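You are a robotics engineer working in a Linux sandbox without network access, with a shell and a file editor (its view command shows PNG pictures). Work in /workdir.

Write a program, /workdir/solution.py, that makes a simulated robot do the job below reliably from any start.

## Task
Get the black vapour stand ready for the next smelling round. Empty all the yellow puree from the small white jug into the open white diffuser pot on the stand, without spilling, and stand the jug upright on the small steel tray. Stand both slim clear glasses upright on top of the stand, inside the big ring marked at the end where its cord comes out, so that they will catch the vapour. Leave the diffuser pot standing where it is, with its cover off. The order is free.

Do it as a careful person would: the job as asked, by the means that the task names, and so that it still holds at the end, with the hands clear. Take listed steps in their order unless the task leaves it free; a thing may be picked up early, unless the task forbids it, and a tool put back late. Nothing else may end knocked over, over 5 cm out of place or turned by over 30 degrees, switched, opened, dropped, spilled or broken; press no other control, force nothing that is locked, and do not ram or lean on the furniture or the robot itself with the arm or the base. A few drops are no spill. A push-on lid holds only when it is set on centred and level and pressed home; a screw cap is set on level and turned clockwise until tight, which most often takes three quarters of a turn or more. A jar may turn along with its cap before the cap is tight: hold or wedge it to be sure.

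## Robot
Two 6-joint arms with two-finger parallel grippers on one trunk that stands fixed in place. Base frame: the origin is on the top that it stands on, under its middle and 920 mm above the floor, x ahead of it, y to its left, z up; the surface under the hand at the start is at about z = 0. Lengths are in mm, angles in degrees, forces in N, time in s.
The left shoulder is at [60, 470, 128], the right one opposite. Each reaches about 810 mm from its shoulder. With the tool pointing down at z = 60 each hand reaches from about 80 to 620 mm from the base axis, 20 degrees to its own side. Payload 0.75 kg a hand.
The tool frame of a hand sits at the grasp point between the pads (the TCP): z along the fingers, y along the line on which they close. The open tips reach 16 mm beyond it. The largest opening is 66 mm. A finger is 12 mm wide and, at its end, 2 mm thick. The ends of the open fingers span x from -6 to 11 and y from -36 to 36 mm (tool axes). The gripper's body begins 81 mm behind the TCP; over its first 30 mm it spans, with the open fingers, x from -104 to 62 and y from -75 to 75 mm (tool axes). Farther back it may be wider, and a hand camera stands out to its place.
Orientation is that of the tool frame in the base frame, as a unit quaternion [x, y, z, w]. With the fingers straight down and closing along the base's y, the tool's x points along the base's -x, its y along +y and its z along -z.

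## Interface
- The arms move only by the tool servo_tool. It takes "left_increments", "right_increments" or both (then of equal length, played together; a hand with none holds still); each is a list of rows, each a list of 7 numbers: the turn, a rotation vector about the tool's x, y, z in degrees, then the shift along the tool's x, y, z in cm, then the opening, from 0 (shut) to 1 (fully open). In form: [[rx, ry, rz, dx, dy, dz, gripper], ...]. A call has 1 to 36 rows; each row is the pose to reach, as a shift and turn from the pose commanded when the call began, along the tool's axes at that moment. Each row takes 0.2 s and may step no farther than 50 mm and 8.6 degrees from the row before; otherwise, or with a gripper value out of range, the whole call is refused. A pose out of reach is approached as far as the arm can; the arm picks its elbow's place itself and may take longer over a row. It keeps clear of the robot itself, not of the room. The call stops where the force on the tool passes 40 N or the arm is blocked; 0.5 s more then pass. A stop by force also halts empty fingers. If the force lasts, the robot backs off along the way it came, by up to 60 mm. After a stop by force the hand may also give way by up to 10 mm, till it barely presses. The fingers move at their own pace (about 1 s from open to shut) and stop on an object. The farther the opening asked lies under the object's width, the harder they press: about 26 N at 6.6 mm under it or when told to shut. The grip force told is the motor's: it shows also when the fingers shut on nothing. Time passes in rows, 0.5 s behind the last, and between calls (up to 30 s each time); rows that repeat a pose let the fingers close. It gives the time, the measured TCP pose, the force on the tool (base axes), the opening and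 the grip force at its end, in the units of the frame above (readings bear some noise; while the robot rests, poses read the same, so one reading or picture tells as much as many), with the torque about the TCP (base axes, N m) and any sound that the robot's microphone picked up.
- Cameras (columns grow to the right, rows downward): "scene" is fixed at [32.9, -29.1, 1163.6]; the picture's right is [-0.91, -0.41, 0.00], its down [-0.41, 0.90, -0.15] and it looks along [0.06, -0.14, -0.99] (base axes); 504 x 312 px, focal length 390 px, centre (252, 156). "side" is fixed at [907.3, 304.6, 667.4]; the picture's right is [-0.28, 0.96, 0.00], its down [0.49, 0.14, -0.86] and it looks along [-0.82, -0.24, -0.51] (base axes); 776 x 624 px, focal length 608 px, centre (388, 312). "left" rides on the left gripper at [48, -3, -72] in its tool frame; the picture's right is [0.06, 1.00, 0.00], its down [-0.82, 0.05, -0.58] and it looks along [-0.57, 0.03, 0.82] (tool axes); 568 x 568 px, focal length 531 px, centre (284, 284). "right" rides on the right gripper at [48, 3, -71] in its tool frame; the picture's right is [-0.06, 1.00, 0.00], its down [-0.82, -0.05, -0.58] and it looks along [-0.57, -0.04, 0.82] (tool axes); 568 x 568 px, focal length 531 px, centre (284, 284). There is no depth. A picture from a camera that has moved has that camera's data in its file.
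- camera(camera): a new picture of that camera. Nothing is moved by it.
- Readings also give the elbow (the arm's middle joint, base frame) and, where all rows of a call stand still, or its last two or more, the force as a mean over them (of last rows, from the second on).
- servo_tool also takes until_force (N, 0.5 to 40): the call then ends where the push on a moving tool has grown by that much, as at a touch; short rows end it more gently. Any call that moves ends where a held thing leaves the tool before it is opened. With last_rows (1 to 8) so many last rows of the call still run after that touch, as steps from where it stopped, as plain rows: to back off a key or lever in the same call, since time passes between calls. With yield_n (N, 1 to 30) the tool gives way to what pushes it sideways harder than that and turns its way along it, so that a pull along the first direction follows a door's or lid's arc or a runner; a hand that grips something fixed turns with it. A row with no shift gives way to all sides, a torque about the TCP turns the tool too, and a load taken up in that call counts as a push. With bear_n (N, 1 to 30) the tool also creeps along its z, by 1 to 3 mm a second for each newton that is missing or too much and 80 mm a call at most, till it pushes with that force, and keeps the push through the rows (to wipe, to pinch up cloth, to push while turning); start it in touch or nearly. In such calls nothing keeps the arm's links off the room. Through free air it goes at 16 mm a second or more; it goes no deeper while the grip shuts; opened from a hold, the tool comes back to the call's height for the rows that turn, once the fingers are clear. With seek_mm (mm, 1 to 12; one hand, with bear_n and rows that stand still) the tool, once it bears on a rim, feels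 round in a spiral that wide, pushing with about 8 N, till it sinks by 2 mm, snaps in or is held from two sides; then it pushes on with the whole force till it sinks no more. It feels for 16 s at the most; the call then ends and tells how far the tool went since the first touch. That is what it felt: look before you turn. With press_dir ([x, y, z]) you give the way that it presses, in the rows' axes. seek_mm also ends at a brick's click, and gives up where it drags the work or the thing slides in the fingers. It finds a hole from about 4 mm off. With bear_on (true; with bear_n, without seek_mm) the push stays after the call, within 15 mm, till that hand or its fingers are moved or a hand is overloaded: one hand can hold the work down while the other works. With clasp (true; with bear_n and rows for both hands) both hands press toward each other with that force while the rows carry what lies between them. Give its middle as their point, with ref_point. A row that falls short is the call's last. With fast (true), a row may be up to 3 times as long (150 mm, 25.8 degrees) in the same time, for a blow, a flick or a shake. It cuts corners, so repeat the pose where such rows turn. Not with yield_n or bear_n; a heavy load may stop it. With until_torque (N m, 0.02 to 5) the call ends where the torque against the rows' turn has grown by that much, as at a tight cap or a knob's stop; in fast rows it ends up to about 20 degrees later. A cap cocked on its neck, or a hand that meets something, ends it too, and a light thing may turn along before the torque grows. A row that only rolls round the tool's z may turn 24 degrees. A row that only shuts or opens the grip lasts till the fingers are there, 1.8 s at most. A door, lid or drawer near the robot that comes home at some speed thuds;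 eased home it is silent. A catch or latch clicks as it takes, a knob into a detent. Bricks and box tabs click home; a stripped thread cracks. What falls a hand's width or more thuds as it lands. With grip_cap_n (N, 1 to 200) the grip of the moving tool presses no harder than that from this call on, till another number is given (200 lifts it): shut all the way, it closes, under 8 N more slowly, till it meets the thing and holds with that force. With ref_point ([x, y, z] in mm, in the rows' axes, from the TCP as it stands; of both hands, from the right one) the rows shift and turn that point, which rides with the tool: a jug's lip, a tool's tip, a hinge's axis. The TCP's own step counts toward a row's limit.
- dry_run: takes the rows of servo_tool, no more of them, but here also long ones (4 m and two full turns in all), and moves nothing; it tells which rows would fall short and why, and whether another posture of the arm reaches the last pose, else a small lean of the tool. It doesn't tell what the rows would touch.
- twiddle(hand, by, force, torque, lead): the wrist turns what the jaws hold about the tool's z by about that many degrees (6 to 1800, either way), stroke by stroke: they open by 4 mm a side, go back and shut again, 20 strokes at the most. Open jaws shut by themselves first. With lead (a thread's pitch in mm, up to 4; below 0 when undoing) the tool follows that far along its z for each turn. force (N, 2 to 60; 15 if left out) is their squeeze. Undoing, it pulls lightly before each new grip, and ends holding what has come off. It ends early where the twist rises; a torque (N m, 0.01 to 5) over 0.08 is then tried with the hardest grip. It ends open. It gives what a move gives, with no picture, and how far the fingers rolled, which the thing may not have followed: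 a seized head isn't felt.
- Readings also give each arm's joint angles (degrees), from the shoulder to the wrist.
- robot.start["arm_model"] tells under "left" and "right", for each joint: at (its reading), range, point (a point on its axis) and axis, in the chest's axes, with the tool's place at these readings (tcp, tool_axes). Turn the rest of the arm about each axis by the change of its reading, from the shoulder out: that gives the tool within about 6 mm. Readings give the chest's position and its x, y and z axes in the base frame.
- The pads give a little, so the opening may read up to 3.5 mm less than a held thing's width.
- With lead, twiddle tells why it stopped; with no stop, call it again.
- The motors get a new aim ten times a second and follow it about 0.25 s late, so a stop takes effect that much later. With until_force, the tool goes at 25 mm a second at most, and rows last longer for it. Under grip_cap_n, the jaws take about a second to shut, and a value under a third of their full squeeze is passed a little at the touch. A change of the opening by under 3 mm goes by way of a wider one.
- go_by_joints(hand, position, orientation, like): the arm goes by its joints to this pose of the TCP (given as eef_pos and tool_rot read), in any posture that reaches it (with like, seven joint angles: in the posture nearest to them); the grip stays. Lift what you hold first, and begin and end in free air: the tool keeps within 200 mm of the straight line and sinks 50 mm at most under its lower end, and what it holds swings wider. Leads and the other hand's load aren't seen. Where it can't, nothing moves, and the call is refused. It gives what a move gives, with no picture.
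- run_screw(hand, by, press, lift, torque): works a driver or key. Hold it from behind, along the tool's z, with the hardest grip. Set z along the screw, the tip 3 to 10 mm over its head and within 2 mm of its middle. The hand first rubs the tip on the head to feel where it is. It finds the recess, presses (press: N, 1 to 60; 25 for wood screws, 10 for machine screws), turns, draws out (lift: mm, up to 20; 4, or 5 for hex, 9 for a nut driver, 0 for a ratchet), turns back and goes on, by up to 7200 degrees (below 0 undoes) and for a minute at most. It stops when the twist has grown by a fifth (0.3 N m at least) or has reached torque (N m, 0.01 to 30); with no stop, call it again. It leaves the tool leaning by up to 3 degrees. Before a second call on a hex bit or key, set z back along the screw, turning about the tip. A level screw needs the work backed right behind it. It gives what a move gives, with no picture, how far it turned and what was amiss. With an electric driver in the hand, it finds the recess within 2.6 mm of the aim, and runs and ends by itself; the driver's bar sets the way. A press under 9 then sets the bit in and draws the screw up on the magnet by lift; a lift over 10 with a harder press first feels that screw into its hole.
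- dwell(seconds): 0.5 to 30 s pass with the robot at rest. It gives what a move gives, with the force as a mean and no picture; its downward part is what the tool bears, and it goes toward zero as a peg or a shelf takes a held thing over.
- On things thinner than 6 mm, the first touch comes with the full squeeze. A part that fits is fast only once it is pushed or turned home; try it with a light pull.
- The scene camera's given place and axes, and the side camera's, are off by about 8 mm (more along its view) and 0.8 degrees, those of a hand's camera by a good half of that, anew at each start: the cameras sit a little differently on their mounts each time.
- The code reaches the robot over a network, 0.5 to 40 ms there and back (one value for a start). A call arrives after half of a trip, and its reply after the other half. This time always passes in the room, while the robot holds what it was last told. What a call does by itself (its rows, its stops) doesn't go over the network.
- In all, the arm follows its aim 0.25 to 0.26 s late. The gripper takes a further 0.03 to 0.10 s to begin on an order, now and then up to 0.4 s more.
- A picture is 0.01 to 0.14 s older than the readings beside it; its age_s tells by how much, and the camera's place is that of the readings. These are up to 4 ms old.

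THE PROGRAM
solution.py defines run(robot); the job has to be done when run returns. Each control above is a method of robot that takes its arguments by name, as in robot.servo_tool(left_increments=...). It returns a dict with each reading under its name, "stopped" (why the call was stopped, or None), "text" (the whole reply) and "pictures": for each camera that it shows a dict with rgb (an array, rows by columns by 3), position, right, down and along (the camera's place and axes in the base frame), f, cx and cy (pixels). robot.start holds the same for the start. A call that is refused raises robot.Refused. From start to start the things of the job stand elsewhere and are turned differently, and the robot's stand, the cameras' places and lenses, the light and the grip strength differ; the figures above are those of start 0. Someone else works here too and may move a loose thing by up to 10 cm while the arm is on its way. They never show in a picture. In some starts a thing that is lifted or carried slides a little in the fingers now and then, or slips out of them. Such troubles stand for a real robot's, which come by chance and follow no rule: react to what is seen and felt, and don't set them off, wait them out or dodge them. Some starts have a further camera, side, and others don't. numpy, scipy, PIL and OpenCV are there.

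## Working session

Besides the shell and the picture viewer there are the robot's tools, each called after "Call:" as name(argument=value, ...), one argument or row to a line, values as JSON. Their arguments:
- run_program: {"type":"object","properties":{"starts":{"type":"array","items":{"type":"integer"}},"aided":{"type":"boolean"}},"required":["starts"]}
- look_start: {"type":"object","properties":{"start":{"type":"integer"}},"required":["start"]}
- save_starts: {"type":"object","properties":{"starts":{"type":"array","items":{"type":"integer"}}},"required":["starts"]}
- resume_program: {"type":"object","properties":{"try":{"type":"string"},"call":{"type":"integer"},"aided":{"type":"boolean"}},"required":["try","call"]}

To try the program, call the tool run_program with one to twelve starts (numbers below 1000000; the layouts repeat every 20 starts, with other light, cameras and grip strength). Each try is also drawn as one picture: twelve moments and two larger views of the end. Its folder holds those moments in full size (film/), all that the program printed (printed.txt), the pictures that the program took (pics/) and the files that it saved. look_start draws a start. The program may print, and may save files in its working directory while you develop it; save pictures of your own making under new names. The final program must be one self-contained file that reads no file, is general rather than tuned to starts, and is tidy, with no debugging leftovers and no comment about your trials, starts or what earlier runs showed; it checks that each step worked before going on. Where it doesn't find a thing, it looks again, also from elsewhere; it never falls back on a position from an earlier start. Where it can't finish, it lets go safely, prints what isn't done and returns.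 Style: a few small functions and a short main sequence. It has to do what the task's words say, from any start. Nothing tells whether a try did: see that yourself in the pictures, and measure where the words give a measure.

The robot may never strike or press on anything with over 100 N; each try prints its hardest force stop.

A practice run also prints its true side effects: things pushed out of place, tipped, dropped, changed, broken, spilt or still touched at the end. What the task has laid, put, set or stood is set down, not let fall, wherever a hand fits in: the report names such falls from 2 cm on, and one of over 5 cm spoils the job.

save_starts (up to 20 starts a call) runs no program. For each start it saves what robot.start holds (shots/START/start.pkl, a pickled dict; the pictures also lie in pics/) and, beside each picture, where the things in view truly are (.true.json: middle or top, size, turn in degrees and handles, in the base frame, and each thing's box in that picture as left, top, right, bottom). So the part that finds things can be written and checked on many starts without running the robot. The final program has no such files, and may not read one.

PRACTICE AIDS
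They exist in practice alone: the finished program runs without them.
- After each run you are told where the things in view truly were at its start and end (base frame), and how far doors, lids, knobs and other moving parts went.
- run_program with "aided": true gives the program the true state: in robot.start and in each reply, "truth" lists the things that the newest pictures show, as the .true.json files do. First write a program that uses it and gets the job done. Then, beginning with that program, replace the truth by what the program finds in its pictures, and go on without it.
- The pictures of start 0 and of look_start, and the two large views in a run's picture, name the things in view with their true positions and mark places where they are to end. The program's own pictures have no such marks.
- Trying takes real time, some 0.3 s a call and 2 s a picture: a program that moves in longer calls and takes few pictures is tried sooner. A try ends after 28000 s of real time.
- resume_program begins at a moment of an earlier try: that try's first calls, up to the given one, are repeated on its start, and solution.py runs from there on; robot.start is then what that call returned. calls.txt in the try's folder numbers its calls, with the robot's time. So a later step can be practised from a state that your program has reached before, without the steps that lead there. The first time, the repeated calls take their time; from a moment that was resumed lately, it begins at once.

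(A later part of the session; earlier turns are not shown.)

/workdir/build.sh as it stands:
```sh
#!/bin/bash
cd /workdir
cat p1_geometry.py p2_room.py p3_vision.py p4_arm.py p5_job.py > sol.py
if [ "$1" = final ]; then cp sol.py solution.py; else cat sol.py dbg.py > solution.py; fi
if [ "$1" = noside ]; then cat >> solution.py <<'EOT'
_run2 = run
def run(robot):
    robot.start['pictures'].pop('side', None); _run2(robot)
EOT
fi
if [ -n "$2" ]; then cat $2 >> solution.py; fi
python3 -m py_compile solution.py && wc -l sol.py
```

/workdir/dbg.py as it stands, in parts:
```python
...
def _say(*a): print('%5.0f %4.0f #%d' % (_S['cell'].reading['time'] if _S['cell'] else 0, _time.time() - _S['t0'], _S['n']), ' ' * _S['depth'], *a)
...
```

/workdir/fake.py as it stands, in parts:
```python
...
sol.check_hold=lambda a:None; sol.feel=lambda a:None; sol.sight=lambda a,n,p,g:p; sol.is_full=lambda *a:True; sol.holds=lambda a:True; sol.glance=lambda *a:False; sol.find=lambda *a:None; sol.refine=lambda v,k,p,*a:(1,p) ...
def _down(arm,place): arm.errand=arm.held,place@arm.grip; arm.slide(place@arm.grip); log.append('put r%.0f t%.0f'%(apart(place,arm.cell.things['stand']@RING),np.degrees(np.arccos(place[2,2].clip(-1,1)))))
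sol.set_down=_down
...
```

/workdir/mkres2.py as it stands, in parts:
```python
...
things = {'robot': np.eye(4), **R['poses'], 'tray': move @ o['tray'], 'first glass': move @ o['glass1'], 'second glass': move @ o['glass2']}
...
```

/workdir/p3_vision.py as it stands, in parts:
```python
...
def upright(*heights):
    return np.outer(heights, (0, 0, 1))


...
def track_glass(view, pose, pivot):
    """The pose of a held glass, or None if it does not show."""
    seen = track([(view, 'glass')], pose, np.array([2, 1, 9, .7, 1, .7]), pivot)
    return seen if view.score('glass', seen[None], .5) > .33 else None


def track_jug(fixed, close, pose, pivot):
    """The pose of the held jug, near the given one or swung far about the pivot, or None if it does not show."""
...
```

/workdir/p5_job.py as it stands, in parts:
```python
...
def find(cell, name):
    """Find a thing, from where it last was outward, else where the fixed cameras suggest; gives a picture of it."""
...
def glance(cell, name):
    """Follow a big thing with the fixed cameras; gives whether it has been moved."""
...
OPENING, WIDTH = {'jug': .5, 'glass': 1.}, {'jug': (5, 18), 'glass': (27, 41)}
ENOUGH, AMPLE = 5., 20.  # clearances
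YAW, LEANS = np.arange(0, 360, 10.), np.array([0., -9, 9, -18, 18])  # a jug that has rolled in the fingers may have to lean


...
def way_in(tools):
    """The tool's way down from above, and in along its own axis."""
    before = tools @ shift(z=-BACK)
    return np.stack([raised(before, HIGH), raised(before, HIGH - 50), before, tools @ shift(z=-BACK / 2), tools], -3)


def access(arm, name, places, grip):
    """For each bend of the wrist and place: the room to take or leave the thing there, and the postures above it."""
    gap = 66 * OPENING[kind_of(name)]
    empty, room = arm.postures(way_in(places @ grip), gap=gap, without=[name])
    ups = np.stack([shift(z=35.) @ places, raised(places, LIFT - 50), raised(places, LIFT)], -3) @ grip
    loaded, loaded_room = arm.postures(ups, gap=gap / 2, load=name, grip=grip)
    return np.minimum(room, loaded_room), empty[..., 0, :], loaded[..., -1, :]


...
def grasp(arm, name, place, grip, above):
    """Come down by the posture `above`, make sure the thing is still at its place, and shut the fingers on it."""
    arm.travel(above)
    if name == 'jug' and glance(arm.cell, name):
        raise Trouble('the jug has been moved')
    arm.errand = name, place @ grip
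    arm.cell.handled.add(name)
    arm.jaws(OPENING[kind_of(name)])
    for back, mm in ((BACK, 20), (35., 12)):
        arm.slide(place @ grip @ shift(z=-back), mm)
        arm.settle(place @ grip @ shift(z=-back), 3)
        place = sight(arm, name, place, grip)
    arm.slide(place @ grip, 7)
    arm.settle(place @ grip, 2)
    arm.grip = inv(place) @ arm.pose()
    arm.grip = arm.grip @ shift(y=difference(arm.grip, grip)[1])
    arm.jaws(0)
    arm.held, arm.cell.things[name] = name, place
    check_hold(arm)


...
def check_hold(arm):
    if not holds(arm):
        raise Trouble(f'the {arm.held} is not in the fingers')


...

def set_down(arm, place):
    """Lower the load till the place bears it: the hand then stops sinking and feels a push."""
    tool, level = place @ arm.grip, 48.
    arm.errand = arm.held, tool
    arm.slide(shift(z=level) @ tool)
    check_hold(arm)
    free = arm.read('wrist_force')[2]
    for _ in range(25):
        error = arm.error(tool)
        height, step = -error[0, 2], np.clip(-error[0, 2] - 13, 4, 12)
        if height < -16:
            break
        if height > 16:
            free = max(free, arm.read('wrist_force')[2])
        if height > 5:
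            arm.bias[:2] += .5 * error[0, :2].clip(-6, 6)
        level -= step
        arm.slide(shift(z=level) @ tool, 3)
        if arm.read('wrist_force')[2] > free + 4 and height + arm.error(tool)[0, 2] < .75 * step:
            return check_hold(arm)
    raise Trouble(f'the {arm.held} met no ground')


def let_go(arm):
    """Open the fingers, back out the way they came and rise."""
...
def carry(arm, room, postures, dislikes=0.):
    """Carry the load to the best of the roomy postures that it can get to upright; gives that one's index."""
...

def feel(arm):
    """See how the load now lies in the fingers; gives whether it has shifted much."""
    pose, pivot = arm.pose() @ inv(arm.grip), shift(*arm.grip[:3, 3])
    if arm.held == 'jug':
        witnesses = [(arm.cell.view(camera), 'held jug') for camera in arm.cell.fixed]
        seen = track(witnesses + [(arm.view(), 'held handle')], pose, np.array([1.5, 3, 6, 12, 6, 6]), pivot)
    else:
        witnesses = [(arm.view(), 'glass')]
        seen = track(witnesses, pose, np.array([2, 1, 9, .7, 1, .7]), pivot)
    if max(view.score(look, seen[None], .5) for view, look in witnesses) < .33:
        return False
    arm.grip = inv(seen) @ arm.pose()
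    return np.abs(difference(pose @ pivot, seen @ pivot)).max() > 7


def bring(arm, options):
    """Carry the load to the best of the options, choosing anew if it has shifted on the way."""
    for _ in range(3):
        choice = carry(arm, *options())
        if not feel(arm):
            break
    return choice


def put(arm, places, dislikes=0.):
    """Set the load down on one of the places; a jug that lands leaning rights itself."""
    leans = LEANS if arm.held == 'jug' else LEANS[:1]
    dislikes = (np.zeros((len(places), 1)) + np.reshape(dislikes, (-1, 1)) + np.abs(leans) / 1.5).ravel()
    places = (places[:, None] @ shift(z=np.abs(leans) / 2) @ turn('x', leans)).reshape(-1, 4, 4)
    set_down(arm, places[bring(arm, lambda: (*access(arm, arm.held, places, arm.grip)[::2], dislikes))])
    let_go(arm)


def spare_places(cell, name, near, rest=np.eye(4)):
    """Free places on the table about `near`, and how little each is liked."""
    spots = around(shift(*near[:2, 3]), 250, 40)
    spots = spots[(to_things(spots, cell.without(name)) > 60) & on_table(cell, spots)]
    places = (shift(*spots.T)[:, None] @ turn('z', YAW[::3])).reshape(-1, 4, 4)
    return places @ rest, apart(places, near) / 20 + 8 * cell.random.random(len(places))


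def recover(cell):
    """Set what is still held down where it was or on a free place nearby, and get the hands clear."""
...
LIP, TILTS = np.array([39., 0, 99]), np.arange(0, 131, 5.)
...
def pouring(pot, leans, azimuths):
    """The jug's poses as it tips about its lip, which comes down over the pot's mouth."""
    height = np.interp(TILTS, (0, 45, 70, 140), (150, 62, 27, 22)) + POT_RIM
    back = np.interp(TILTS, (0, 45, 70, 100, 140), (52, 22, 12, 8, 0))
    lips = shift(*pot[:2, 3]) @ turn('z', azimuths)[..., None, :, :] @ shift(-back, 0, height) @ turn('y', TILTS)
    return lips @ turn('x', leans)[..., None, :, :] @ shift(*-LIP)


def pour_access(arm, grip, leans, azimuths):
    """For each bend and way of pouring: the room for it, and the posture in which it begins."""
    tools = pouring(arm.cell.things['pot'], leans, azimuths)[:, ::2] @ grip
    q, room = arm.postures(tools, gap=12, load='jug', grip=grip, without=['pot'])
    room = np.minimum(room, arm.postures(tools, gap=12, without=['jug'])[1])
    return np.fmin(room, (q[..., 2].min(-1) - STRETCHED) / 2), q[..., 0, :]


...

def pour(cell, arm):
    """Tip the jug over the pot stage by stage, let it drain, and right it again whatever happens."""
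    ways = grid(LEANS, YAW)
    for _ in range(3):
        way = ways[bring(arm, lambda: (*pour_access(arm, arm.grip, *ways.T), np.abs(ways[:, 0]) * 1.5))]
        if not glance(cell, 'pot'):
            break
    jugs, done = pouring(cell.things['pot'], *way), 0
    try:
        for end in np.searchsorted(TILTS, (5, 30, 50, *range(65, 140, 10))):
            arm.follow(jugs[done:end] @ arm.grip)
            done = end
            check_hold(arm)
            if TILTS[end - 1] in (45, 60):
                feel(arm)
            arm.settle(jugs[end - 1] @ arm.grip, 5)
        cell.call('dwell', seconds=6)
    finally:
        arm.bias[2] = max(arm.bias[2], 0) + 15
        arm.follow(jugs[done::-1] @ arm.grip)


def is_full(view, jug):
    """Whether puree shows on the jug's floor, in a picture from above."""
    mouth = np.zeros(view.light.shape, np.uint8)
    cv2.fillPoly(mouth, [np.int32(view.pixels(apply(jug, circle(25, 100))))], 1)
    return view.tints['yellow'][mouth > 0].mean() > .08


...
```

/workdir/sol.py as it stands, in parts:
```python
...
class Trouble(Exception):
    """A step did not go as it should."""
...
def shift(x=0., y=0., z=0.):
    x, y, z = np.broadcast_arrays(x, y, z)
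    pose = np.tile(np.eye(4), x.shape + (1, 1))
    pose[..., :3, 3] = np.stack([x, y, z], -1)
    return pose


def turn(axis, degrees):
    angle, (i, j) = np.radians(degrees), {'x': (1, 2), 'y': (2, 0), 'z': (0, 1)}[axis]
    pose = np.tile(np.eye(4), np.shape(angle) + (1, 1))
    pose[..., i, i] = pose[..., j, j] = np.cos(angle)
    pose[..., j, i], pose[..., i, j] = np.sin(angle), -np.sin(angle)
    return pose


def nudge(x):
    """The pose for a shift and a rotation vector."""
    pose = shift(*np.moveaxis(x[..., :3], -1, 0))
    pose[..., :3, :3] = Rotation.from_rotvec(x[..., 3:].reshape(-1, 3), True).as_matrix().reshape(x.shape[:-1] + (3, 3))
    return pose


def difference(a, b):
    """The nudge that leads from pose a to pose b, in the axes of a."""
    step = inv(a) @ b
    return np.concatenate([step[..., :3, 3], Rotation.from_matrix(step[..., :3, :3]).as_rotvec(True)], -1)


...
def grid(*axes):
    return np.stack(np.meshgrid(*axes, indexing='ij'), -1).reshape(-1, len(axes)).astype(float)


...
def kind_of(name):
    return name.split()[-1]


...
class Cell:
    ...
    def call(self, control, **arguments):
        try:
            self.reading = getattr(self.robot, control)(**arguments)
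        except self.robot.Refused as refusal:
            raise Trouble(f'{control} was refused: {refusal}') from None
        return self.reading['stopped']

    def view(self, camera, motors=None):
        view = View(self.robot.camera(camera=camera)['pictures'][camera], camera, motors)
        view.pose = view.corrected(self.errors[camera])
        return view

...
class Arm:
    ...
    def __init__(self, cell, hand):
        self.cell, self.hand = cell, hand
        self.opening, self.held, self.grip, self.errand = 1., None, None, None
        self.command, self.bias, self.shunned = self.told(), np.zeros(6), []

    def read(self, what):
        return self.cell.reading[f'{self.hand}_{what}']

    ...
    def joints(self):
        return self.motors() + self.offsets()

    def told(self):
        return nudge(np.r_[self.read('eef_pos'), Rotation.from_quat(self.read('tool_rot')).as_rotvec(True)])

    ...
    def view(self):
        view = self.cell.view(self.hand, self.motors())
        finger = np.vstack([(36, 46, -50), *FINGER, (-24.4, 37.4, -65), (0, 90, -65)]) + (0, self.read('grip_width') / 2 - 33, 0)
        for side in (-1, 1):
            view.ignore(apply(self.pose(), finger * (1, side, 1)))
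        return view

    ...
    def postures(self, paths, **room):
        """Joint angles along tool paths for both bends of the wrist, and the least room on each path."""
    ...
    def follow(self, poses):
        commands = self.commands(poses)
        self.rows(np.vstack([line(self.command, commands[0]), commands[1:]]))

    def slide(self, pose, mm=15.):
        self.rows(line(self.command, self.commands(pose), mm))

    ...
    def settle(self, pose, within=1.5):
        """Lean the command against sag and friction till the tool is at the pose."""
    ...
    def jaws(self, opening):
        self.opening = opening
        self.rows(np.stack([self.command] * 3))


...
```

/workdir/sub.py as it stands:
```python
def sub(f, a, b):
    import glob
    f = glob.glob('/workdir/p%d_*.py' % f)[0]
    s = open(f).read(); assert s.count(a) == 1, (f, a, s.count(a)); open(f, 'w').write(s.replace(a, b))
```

```bash
cd /workdir && python3 - <<'E'
from sub import sub
sub(4, """        self.opening, self.held, self.grip, self.errand = 1., None, None, None
""", """        self.opening, self.held, self.errand = 1., None, None
        self.hold, self.grip, self.unsure = None, None, False  # the tool in its load's frame: as taken, and as last seen
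""")
sub(5, """YAW, LEANS = np.arange(0, 360, 10.), np.array([0., -9, 9, -18, 18])  # a jug that has rolled in the fingers may have to lean
""", """YAW, JUG_FOOT = np.arange(0, 360, 10.), 32.
""")
sub(5, '''def access(arm, name, places, grip):
    """For each bend of the wrist and place: the room to take or leave the thing there, and the postures above it."""
    gap = 66 * OPENING[kind_of(name)]
    empty, room = arm.postures(way_in(places @ grip), gap=gap, without=[name])
''', '''def lean_of(arm):
    """The tilt that the load has when the hand is held as it was at the grasp."""
    x, y, z = (arm.hold @ inv(arm.grip))[2, :3]
    return np.array([0, 0, 0, y, -x, 0]) * np.degrees(np.arccos(min(z, 1))) / max(np.hypot(x, y), 1e-9)


def rocked(lean):
    """The pose of a jug that leans on the edge of its foot."""
    edge = shift(*JUG_FOOT * np.array([lean[4], -lean[3]]) / max(norm(lean), 1e-9))
    return edge @ nudge(lean) @ inv(edge)


def righted(grip, lean):
    """The grip once a leaning thing has turned upright between the fingers."""
    return shift(*grip[:3, 3]) @ nudge(lean) @ shift(*-grip[:3, 3]) @ grip


def access(arm, name, places, grip, lean=np.zeros(6)):
    """For each bend of the wrist and place: the room to take or leave the thing there, and the postures above it."""
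    gap = 66 * OPENING[kind_of(name)]
    empty, room = arm.postures(way_in(places @ righted(grip, lean)), gap=gap, without=[name])
    places = places @ rocked(lean)
''')
sub(5, """    arm.grip = inv(place) @ arm.pose()
    arm.grip = arm.grip @ shift(y=difference(arm.grip, grip)[1])
    arm.jaws(0)
    arm.held, arm.cell.things[name] = name, place
""", """    reached = inv(place) @ arm.pose()
    arm.hold = arm.grip = reached @ shift(y=difference(reached, grip)[1])
    arm.jaws(0)
    arm.held, arm.cell.things[name] = name, place
""")
sub(5, '''def set_down(arm, place):
''', '''def set_down(arm, place, leeway):
''')
sub(5, "if height < -16:", "if height < -leeway:")
s = open('p5_job.py').read()
a, b = s.index('def feel(arm):'), s.index('def spare_places')
s = s[:a] + '''def feel(arm):
    """See how the load now lies in the fingers; gives whether it has shifted much."""
    pose, pivot = arm.pose() @ inv(arm.grip), shift(*arm.grip[:3, 3])
    if arm.held == 'jug':
        seen = track_jug([arm.cell.view(camera) for camera in arm.cell.fixed], arm.view(), pose, pivot)
    else:
        seen = track_glass(arm.view(), pose, pivot)
    arm.unsure = seen is None and arm.held == 'jug'
    if seen is None:
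        return False
    arm.grip = inv(seen) @ arm.pose()
    return np.abs(difference(pose @ pivot, seen @ pivot)).max() > 7


def landing(arm, places, dislikes):
    """Carry the load to above the best place at which it can land; gives that place and how the load will lean."""
    leans = np.outer((0, .3, .6, 1) if arm.held == 'jug' else [0], lean_of(arm))
    room, _, above = (np.concatenate(part, 1) for part in zip(*(access(arm, arm.held, places, arm.grip, lean) for lean in leans)))
    k = carry(arm, room, above, (np.zeros(len(places)) + dislikes + norm(leans, axis=1)[:, None] / 1.5).ravel())
    return places[k % len(places)], leans[k // len(places)]


def put(arm, places, dislikes=0.):
    """Set the load down on one of the places; a jug that has to land on its edge is then drawn upright."""
    for _ in range(4):
        place, lean = landing(arm, places, dislikes)
        if not (feel(arm) or arm.unsure):
            break
        if arm.unsure:
            arm.shunned.append(arm.joints())
    set_down(arm, place @ rocked(lean), 16 + norm(lean))
    if norm(lean) > 4:
        arm.grip = righted(arm.grip, lean)
        arm.slide(place @ arm.grip, 4)
    let_go(arm)


''' + s[b:]
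a, b = s.index('def pour(cell, arm):'), s.index('def is_full')
s = s[:a] + '''def firm_grip(arm):
    """The grip on the jug, provided that it is known and fit for pouring."""
    if arm.unsure or norm(difference(arm.hold, arm.grip)[3:]) > 25:
        raise Trouble('the jug does not lie in the fingers as it should')
    return arm.grip


def pour(cell, arm):
    """Tip the jug over the pot stage by stage, let it drain, and right it again whatever happens."""
    ways = grid((0, -9, 9, -18, 18), YAW)
    for _ in range(4):
        way = ways[carry(arm, *pour_access(arm, firm_grip(arm), *ways.T), np.abs(ways[:, 0]) * 1.5)]
        if not any([feel(arm), glance(cell, 'pot')]):
            break
    jugs, grip, done = pouring(cell.things['pot'], *way), firm_grip(arm), 0
    try:
        for end in np.searchsorted(TILTS, (5, 30, 50, *range(65, 140, 10))):
            arm.follow(jugs[done:end] @ grip)
            done = end
            check_hold(arm)
            if TILTS[end - 1] in (45, 60):
                feel(arm)
                grip = firm_grip(arm)
            arm.settle(jugs[end - 1] @ grip, 5)
        cell.call('dwell', seconds=6)
    finally:
        arm.bias[2] = max(arm.bias[2], 0) + 15
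        arm.follow(jugs[done::-1] @ grip)


''' + s[b:]
open('p5_job.py', 'w').write(s)
E
grep -n "LEANS\|bring(" p5_job.py dbg.py fake.py; sed -i 's/^def _down(arm,place):/def _down(arm,place,*a):/' fake.py
cat > emul.py <<'E'

# ---- practice only: make the jug hang askew on its first lift
_EM = {'left': 1, 'yaw': 35, 'open': 15.5}
_grasp0, _lift0 = grasp, lift
def askew(arm):
    tool = arm.pose(); side = np.sign(arm.grip[1, 2]); c = shift(*tool[:3, 3])
    arm.jaws(.4)
    arm.slide(c @ turn('z', -side * _EM['yaw']) @ inv(c) @ tool @ shift(z=1.), 4); arm.settle(c @ turn('z', -side * _EM['yaw']) @ inv(c) @ tool, 2)
    arm.jaws(0)
def loosen(arm):
    arm.jaws(_EM['open'] / 66); arm.jaws(0)
def lift(arm):
    first = arm.held == 'jug' and _EM['left'] > 0
    if first and _EM['yaw']: askew(arm)
    _lift0(arm)
    if first: _EM['left'] -= 1; loosen(arm)
E
cat emul.py > x3.py; cat >> x3.py <<'E'
def experiment(cell, arm):
    arm.command = arm.told(); arm.settle(arm.pose(), 2)
    arm.grip = arm.hold = inv(cell.things['jug']) @ arm.pose()
    lift(arm); feel(arm)
    _say('swing', difference(arm.hold, arm.grip), 'lean', lean_of(arm), arm.unsure)
    recover(cell)
    find(cell, 'jug')
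E
./build.sh debug; python3 mkres2.py 29_212 x3.py
```

```text
1338 sol.py
runs/029_start212 resume at call 103
```

Call:
resume_program(
  try="029_start212",
  call=101,
  aided=true,
)

```text
start 212: the program ran to its end; ended at 167 s after 22 calls; force stops 0; side effects: milk jug tipped; spilled 18 ml or g; something was spilt; picture: runs/039_start212/film.png
truly, at the start (base frame, mm): milk jug middle [99.0, -167.0, 50.0], turned 73.0 degrees; mist diffuser middle [244.0, 140.0, 114.0], turned -37.0 degrees; catch tray top [253.0, -181.0, 4.0], turned 176.0 degrees; aroma glass middle [67.0, 86.0, 49.0], turned -72.0 degrees; second vapour ring top [296.0, 123.0, 75.0], turned -90.0 degrees; aroma glass middle [137.0, 297.0, 49.0], turned 103.0 degrees; black photo camera middle [275.0, -468.0, 56.0], turned -165.0 degrees; diffuser cover middle [480.0, 430.0, 52.0], turned -90.0 degrees; black vapour stand middle [296.0, 230.0, 43.0], turned -90.0 degrees; water test tube middle [591.0, 459.0, 54.0], turned -92.0 degrees; pear juice test tube middle [592.0, 487.0, 54.0], turned -92.0 degrees; water test tube middle [590.0, 432.0, 54.0], turned -92.0 degrees; water test tube middle [606.0, -451.0, 54.0], turned -91.0 degrees; pencil middle [280.0, 725.0, 4.0], turned -2.0 degrees; water test tube middle [607.0, -424.0, 54.0], turned -91.0 degrees; black vapour stand cord middle [456.0, -386.0, -48.0]
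truly, at the end (base frame, mm): milk jug middle [-33.0, -195.0, 30.0], turned -137.0 degrees; mist diffuser middle [244.0, 140.0, 114.0], turned -37.0 degrees; catch tray top [253.0, -181.0, 4.0], turned 176.0 degrees; aroma glass middle [67.0, 86.0, 49.0], turned -72.0 degrees; second vapour ring top [296.0, 123.0, 75.0], turned -90.0 degrees; aroma glass middle [137.0, 297.0, 49.0], turned 103.0 degrees; grinder catch tray middle [253.0, -181.0, 7.0], turned 176.0 degrees; diffuser cover middle [480.0, 430.0, 52.0], turned -90.0 degrees; black vapour stand middle [296.0, 230.0, 43.0], turned -90.0 degrees; water test tube middle [591.0, 459.0, 54.0], turned -92.0 degrees; water test tube middle [590.0, 432.0, 54.0], turned -92.0 degrees; pear juice test tube middle [592.0, 487.0, 54.0], turned -92.0 degrees; pencil middle [280.0, 725.0, 4.0], turned -2.0 degrees; lime syrup test tube middle [614.0, 458.0, 54.0], turned -92.0 degrees; lime syrup test tube middle [613.0, 431.0, 54.0], turned -92.0 degrees; cherry juice test tube middle [615.0, 486.0, 54.0], turned -92.0 degrees
=====================================================================================================================================================================================================================================================================================================================================================================================================================================================================================================================================================================================================================================================================================================================================================================================================================================================================================================================================================================================================================================================================================================================================================================================================================================================================================================================================================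==============================================================================================================================================================================================================================================================================================================================================================================================================================================================================================================================================================================================================================================================================================================================================================================================================================================================================================================================================================================================================================================================================================================================================================================================================================================
```

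```bash
cd /workdir && grep -v ==== runs/039_start212/printed.txt | grep -v -E "aroma|mist|tray" | sed -E 's/ +/ /g' | cut -c1-150
```

```text
 144 5 #1 TRUTH milk jug (100.0, -163.0, 50.0) 74.0 0
 144 6 #2 settle err [ 0. 0. 0. -0. -0. 0.] bias [0. 0. 0. 0. 0. 0.]
 145 8 #3 jaws w 26.7 f 0.1
 147 11 #4 slide to [ 109. -115.5 60.2] err [ 1.4 -2.3 -4. ] F [-7.7, -13.0, 2.5] w 26.7
 148 11 #5 slide to [ 109.8 -115.2 60.7] err [ 0.5 -1.6 -2. ] F [-7.0, -14.1, 2.5] w 26.7
 149 12 #6 slide to [ 109.8 -115.2 60.7] err [ 0.4 -0.6 -0.6] F [-5.8, -14.1, 1.2] w 26.7
 149 12 #6 settle err [-0.6 -0.7 -0.1 0.3 -0.3 0. ] bias [-0.8 2.9 4.5 -0.5 0.2 -0.3]
 150 14 #7 jaws w 11.8 f 33.0
 150 14 #7 > lift right
 152 17 #8 slide to [ 109.6 -116. 91.8] err [ -0.6 -1.8 -16.5] F [-1.3, -1.1, -10.7] w 10.7
 154 21 #9 slide to [ 109.6 -116. 224.4] err [ 2. 3.1 -17.5] F [-0.9, 1.0, -11.1] w 10.6
 156 54 #10 TEXT heard: thud
 156 54 #10 jaws w 15.3 f 0.1
 158 59 #11 jaws w 0.0 f 23.2
 158 63 #12 TRUTH milk jug (-33.0, -195.0, 30.0) -137.0 76
 158 63 #12 INHAND [ 91.3 28.5 282.3 92.2 21.6 228. ] told [103.3 37.7 283.3] w 0.0
 158 73 #14 feel grip [-75.7 -4.9 60.7] thing (139.1 -186.4 155.0 y-72 t2.7)
 158 73 #14 swing [-0. 0. 0. 0. 0. 0.] lean [ 0. 0. 0. 0. -0. 0.] True
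 158 73 #14 > let_go right
 161 81 #15 jaws w 32.9 f 0.0
 162 83 #16 TEXT right hand out of reach, approached as far as the arm can: row 3 (row 3: joint 5 at its end (1 is at the shoulder); short by 8.0 mm a
 162 83 #16 slide to [178.9 -89.2 248.5] err [-52.8 -20.8 -19. ] F [-9.3, -15.7, -4.2] w 32.9
 163 84 #17 slide to [178.9 -89.2 248.5] err [-52.6 -20.8 -19. ] F [-8.8, -14.1, -4.0] w 32.9
 164 84 #18 TEXT right hand out of reach, approached as far as the arm can: row 1 (row 1: joint 5 at its end (1 is at the shoulder); short by 8.0 mm a
 164 84 #18 slide to [178.9 -89.2 248.5] err [-52. -20.2 -18.9] F [-7.7, -13.0, -3.7] w 32.9
 164 85 #19 TEXT right hand out of reach, approached as far as the arm can: row 1 (row 1: joint 5 at its end (1 is at the shoulder); short by 8.0 mm a
 164 85 #19 slide to [178.9 -89.2 248.5] err [-51.6 -19.5 -18. ] F [-8.9, -16.1, -3.3] w 32.9
 165 86 #20 TEXT right hand out of reach, approached as far as the arm can: row 1 (row 1: joint 5 at its end (1 is at the shoulder); short by 8.0 mm a
 165 86 #20 slide to [178.9 -89.2 248.5] err [-51.1 -18.1 -16.7] F [-6.7, -10.8, -2.5] w 32.9
 166 87 #21 TEXT right hand out of reach, approached as far as the arm can: row 1 (row 1: joint 5 at its end (1 is at the shoulder); short by 9.0 mm a
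 166 87 #21 slide to [178.9 -89.2 248.5] err [-50.7 -17.5 -17.1] F [-9.8, -15.4, -3.6] w 32.9
 167 88 #22 TEXT right hand out of reach, approached as far as the arm can: row 1 (row 1: joint 5 at its end (1 is at the shoulder); short by 7.0 mm a
 167 88 #22 slide to [178.9 -89.2 248.5] err [-50.2 -17.1 -16.7] F [-9.5, -14.6, -3.3] w 32.9
 167 88 #22 ! let_go the right hand does not get to its place
Traceback (most recent call last):
 File "solution.py", line 1431, in run
 try: experiment(cell, arm)
 ~~~~~~~~~~^^^^^^^^^^^
 File "solution.py", line 1456, in experiment
 recover(cell)
 ~~~~~~~^^^^^^
 File "solution.py", line 1106, in recover
 let_go(arm)
 ~~~~~~^^^^^
 File "solution.py", line 1364, in g
 try: r = f(*a, **k)
 ~^^^^^^^^^
 File "solution.py", line 1030, in let_go
 arm.settle(way[0], 10)
 ~~~~~~~~~~^^^^^^^^^^^^
 File "solution.py", line 1364, in g
 try: r = f(*a, **k)
 ~^^^^^^^^^
 File "solution.py", line 709, in settle
 self.balk('does not get to its place')
 ~~~~~~~~~^^^^^^^^^^^^^^^^^^^^^^^^^^^^^
 File "solution.py", line 663, in balk
 raise Trouble(f'the {self.hand} hand {reason}')
<run_path>.Trouble: the right hand does not get to its place
```

```bash
cd /workdir && ls && cat build.sh && cat emul.py && cat x3.py && wc -l p*_*.py && ls runs | tail -30
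```

```text
C.pkl
V.pkl
__pycache__
base.pkl
brief.sh
build.sh
cal5.py
cal6.py
calib.py
dbg.py
dev.py
emul.py
endv.py
fake.py
ff.pkl
fing2.py
g212.npy
g212b.npy
gset.py
guard.npy
heldglass.pkl
hfit.py
inhand.py
ji.txt
jt.py
lay.py
lg.sh
ly.txt
mkres.py
mkres2.py
mont.py
mot.py
moved.py
obs.pkl
old
ov.py
p1_geometry.py
p2_room.py
p3_vision.py
p4_arm.py
p5_job.py
pics
plan.py
prof.py
rebuild.py
runs
shots
sol.py
solution.py
start0
sub.py
t1.py
t10.py
t11.py
t12.py
t13.py
t14.py
t15.py
t16.py
t2.py
t20.py
t21.py
t22.py
t23.py
t24.py
t25.py
t26.py
t27.py
t28.py
t29.py
t3.py
t30.py
t31.py
t32.py
t33.py
t34.py
t35.py
t36.py
t37.py
t4.py
t5.py
t6.py
t7.py
t8.py
t9.py
v
vis.py
wide.py
x1.py
x2.py
x3.py
#!/bin/bash
cd /workdir
cat p1_geometry.py p2_room.py p3_vision.py p4_arm.py p5_job.py > sol.py
if [ "$1" = final ]; then cp sol.py solution.py; else cat sol.py dbg.py > solution.py; fi
if [ "$1" = noside ]; then cat >> solution.py <<'EOT'
_run2 = run
def run(robot):
    robot.start['pictures'].pop('side', None); _run2(robot)
EOT
fi
if [ -n "$2" ]; then cat $2 >> solution.py; fi
python3 -m py_compile solution.py && wc -l sol.py

# ---- practice only: make the jug hang askew on its first lift
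_EM = {'left': 1, 'yaw': 35, 'open': 15.5}
_grasp0, _lift0 = grasp, lift
def askew(arm):
    tool = arm.pose(); side = np.sign(arm.grip[1, 2]); c = shift(*tool[:3, 3])
    arm.jaws(.4)
    arm.slide(c @ turn('z', -side * _EM['yaw']) @ inv(c) @ tool @ shift(z=1.), 4); arm.settle(c @ turn('z', -side * _EM['yaw']) @ inv(c) @ tool, 2)
    arm.jaws(0)
def loosen(arm):
    arm.jaws(_EM['open'] / 66); arm.jaws(0)
def lift(arm):
    first = arm.held == 'jug' and _EM['left'] > 0
    if first and _EM['yaw']: askew(arm)
    _lift0(arm)
    if first: _EM['left'] -= 1; loosen(arm)

# ---- practice only: make the jug hang askew on its first lift
_EM = {'left': 1, 'yaw': 35, 'open': 15.5}
_grasp0, _lift0 = grasp, lift
def askew(arm):
    tool = arm.pose(); side = np.sign(arm.grip[1, 2]); c = shift(*tool[:3, 3])
    arm.jaws(.4)
    arm.slide(c @ turn('z', -side * _EM['yaw']) @ inv(c) @ tool @ shift(z=1.), 4); arm.settle(c @ turn('z', -side * _EM['yaw']) @ inv(c) @ tool, 2)
    arm.jaws(0)
def loosen(arm):
    arm.jaws(_EM['open'] / 66); arm.jaws(0)
def lift(arm):
    first = arm.held == 'jug' and _EM['left'] > 0
    if first and _EM['yaw']: askew(arm)
    _lift0(arm)
    if first: _EM['left'] -= 1; loosen(arm)
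def experiment(cell, arm):
    arm.command = arm.told(); arm.settle(arm.pose(), 2)
    arm.grip = arm.hold = inv(cell.things['jug']) @ arm.pose()
    lift(arm); feel(arm)
    _say('swing', difference(arm.hold, arm.grip), 'lean', lean_of(arm), arm.unsure)
    recover(cell)
    find(cell, 'jug')
  115 p1_geometry.py
  111 p2_room.py
  307 p3_vision.py
  182 p4_arm.py
  623 p5_job.py
 1338 total
024_start126
025_start12
025_start126
025_start37
025_start47
026_start200
026_start201
026_start202
026_start203
027_start204
027_start205
027_start206
027_start207
028_start208
028_start209
028_start210
028_start211
029_start212
029_start213
029_start214
029_start215
030_start212
031_start212
032_start212
033_start212
035_start212
036_start212
037_start212
038_start212
039_start212
```

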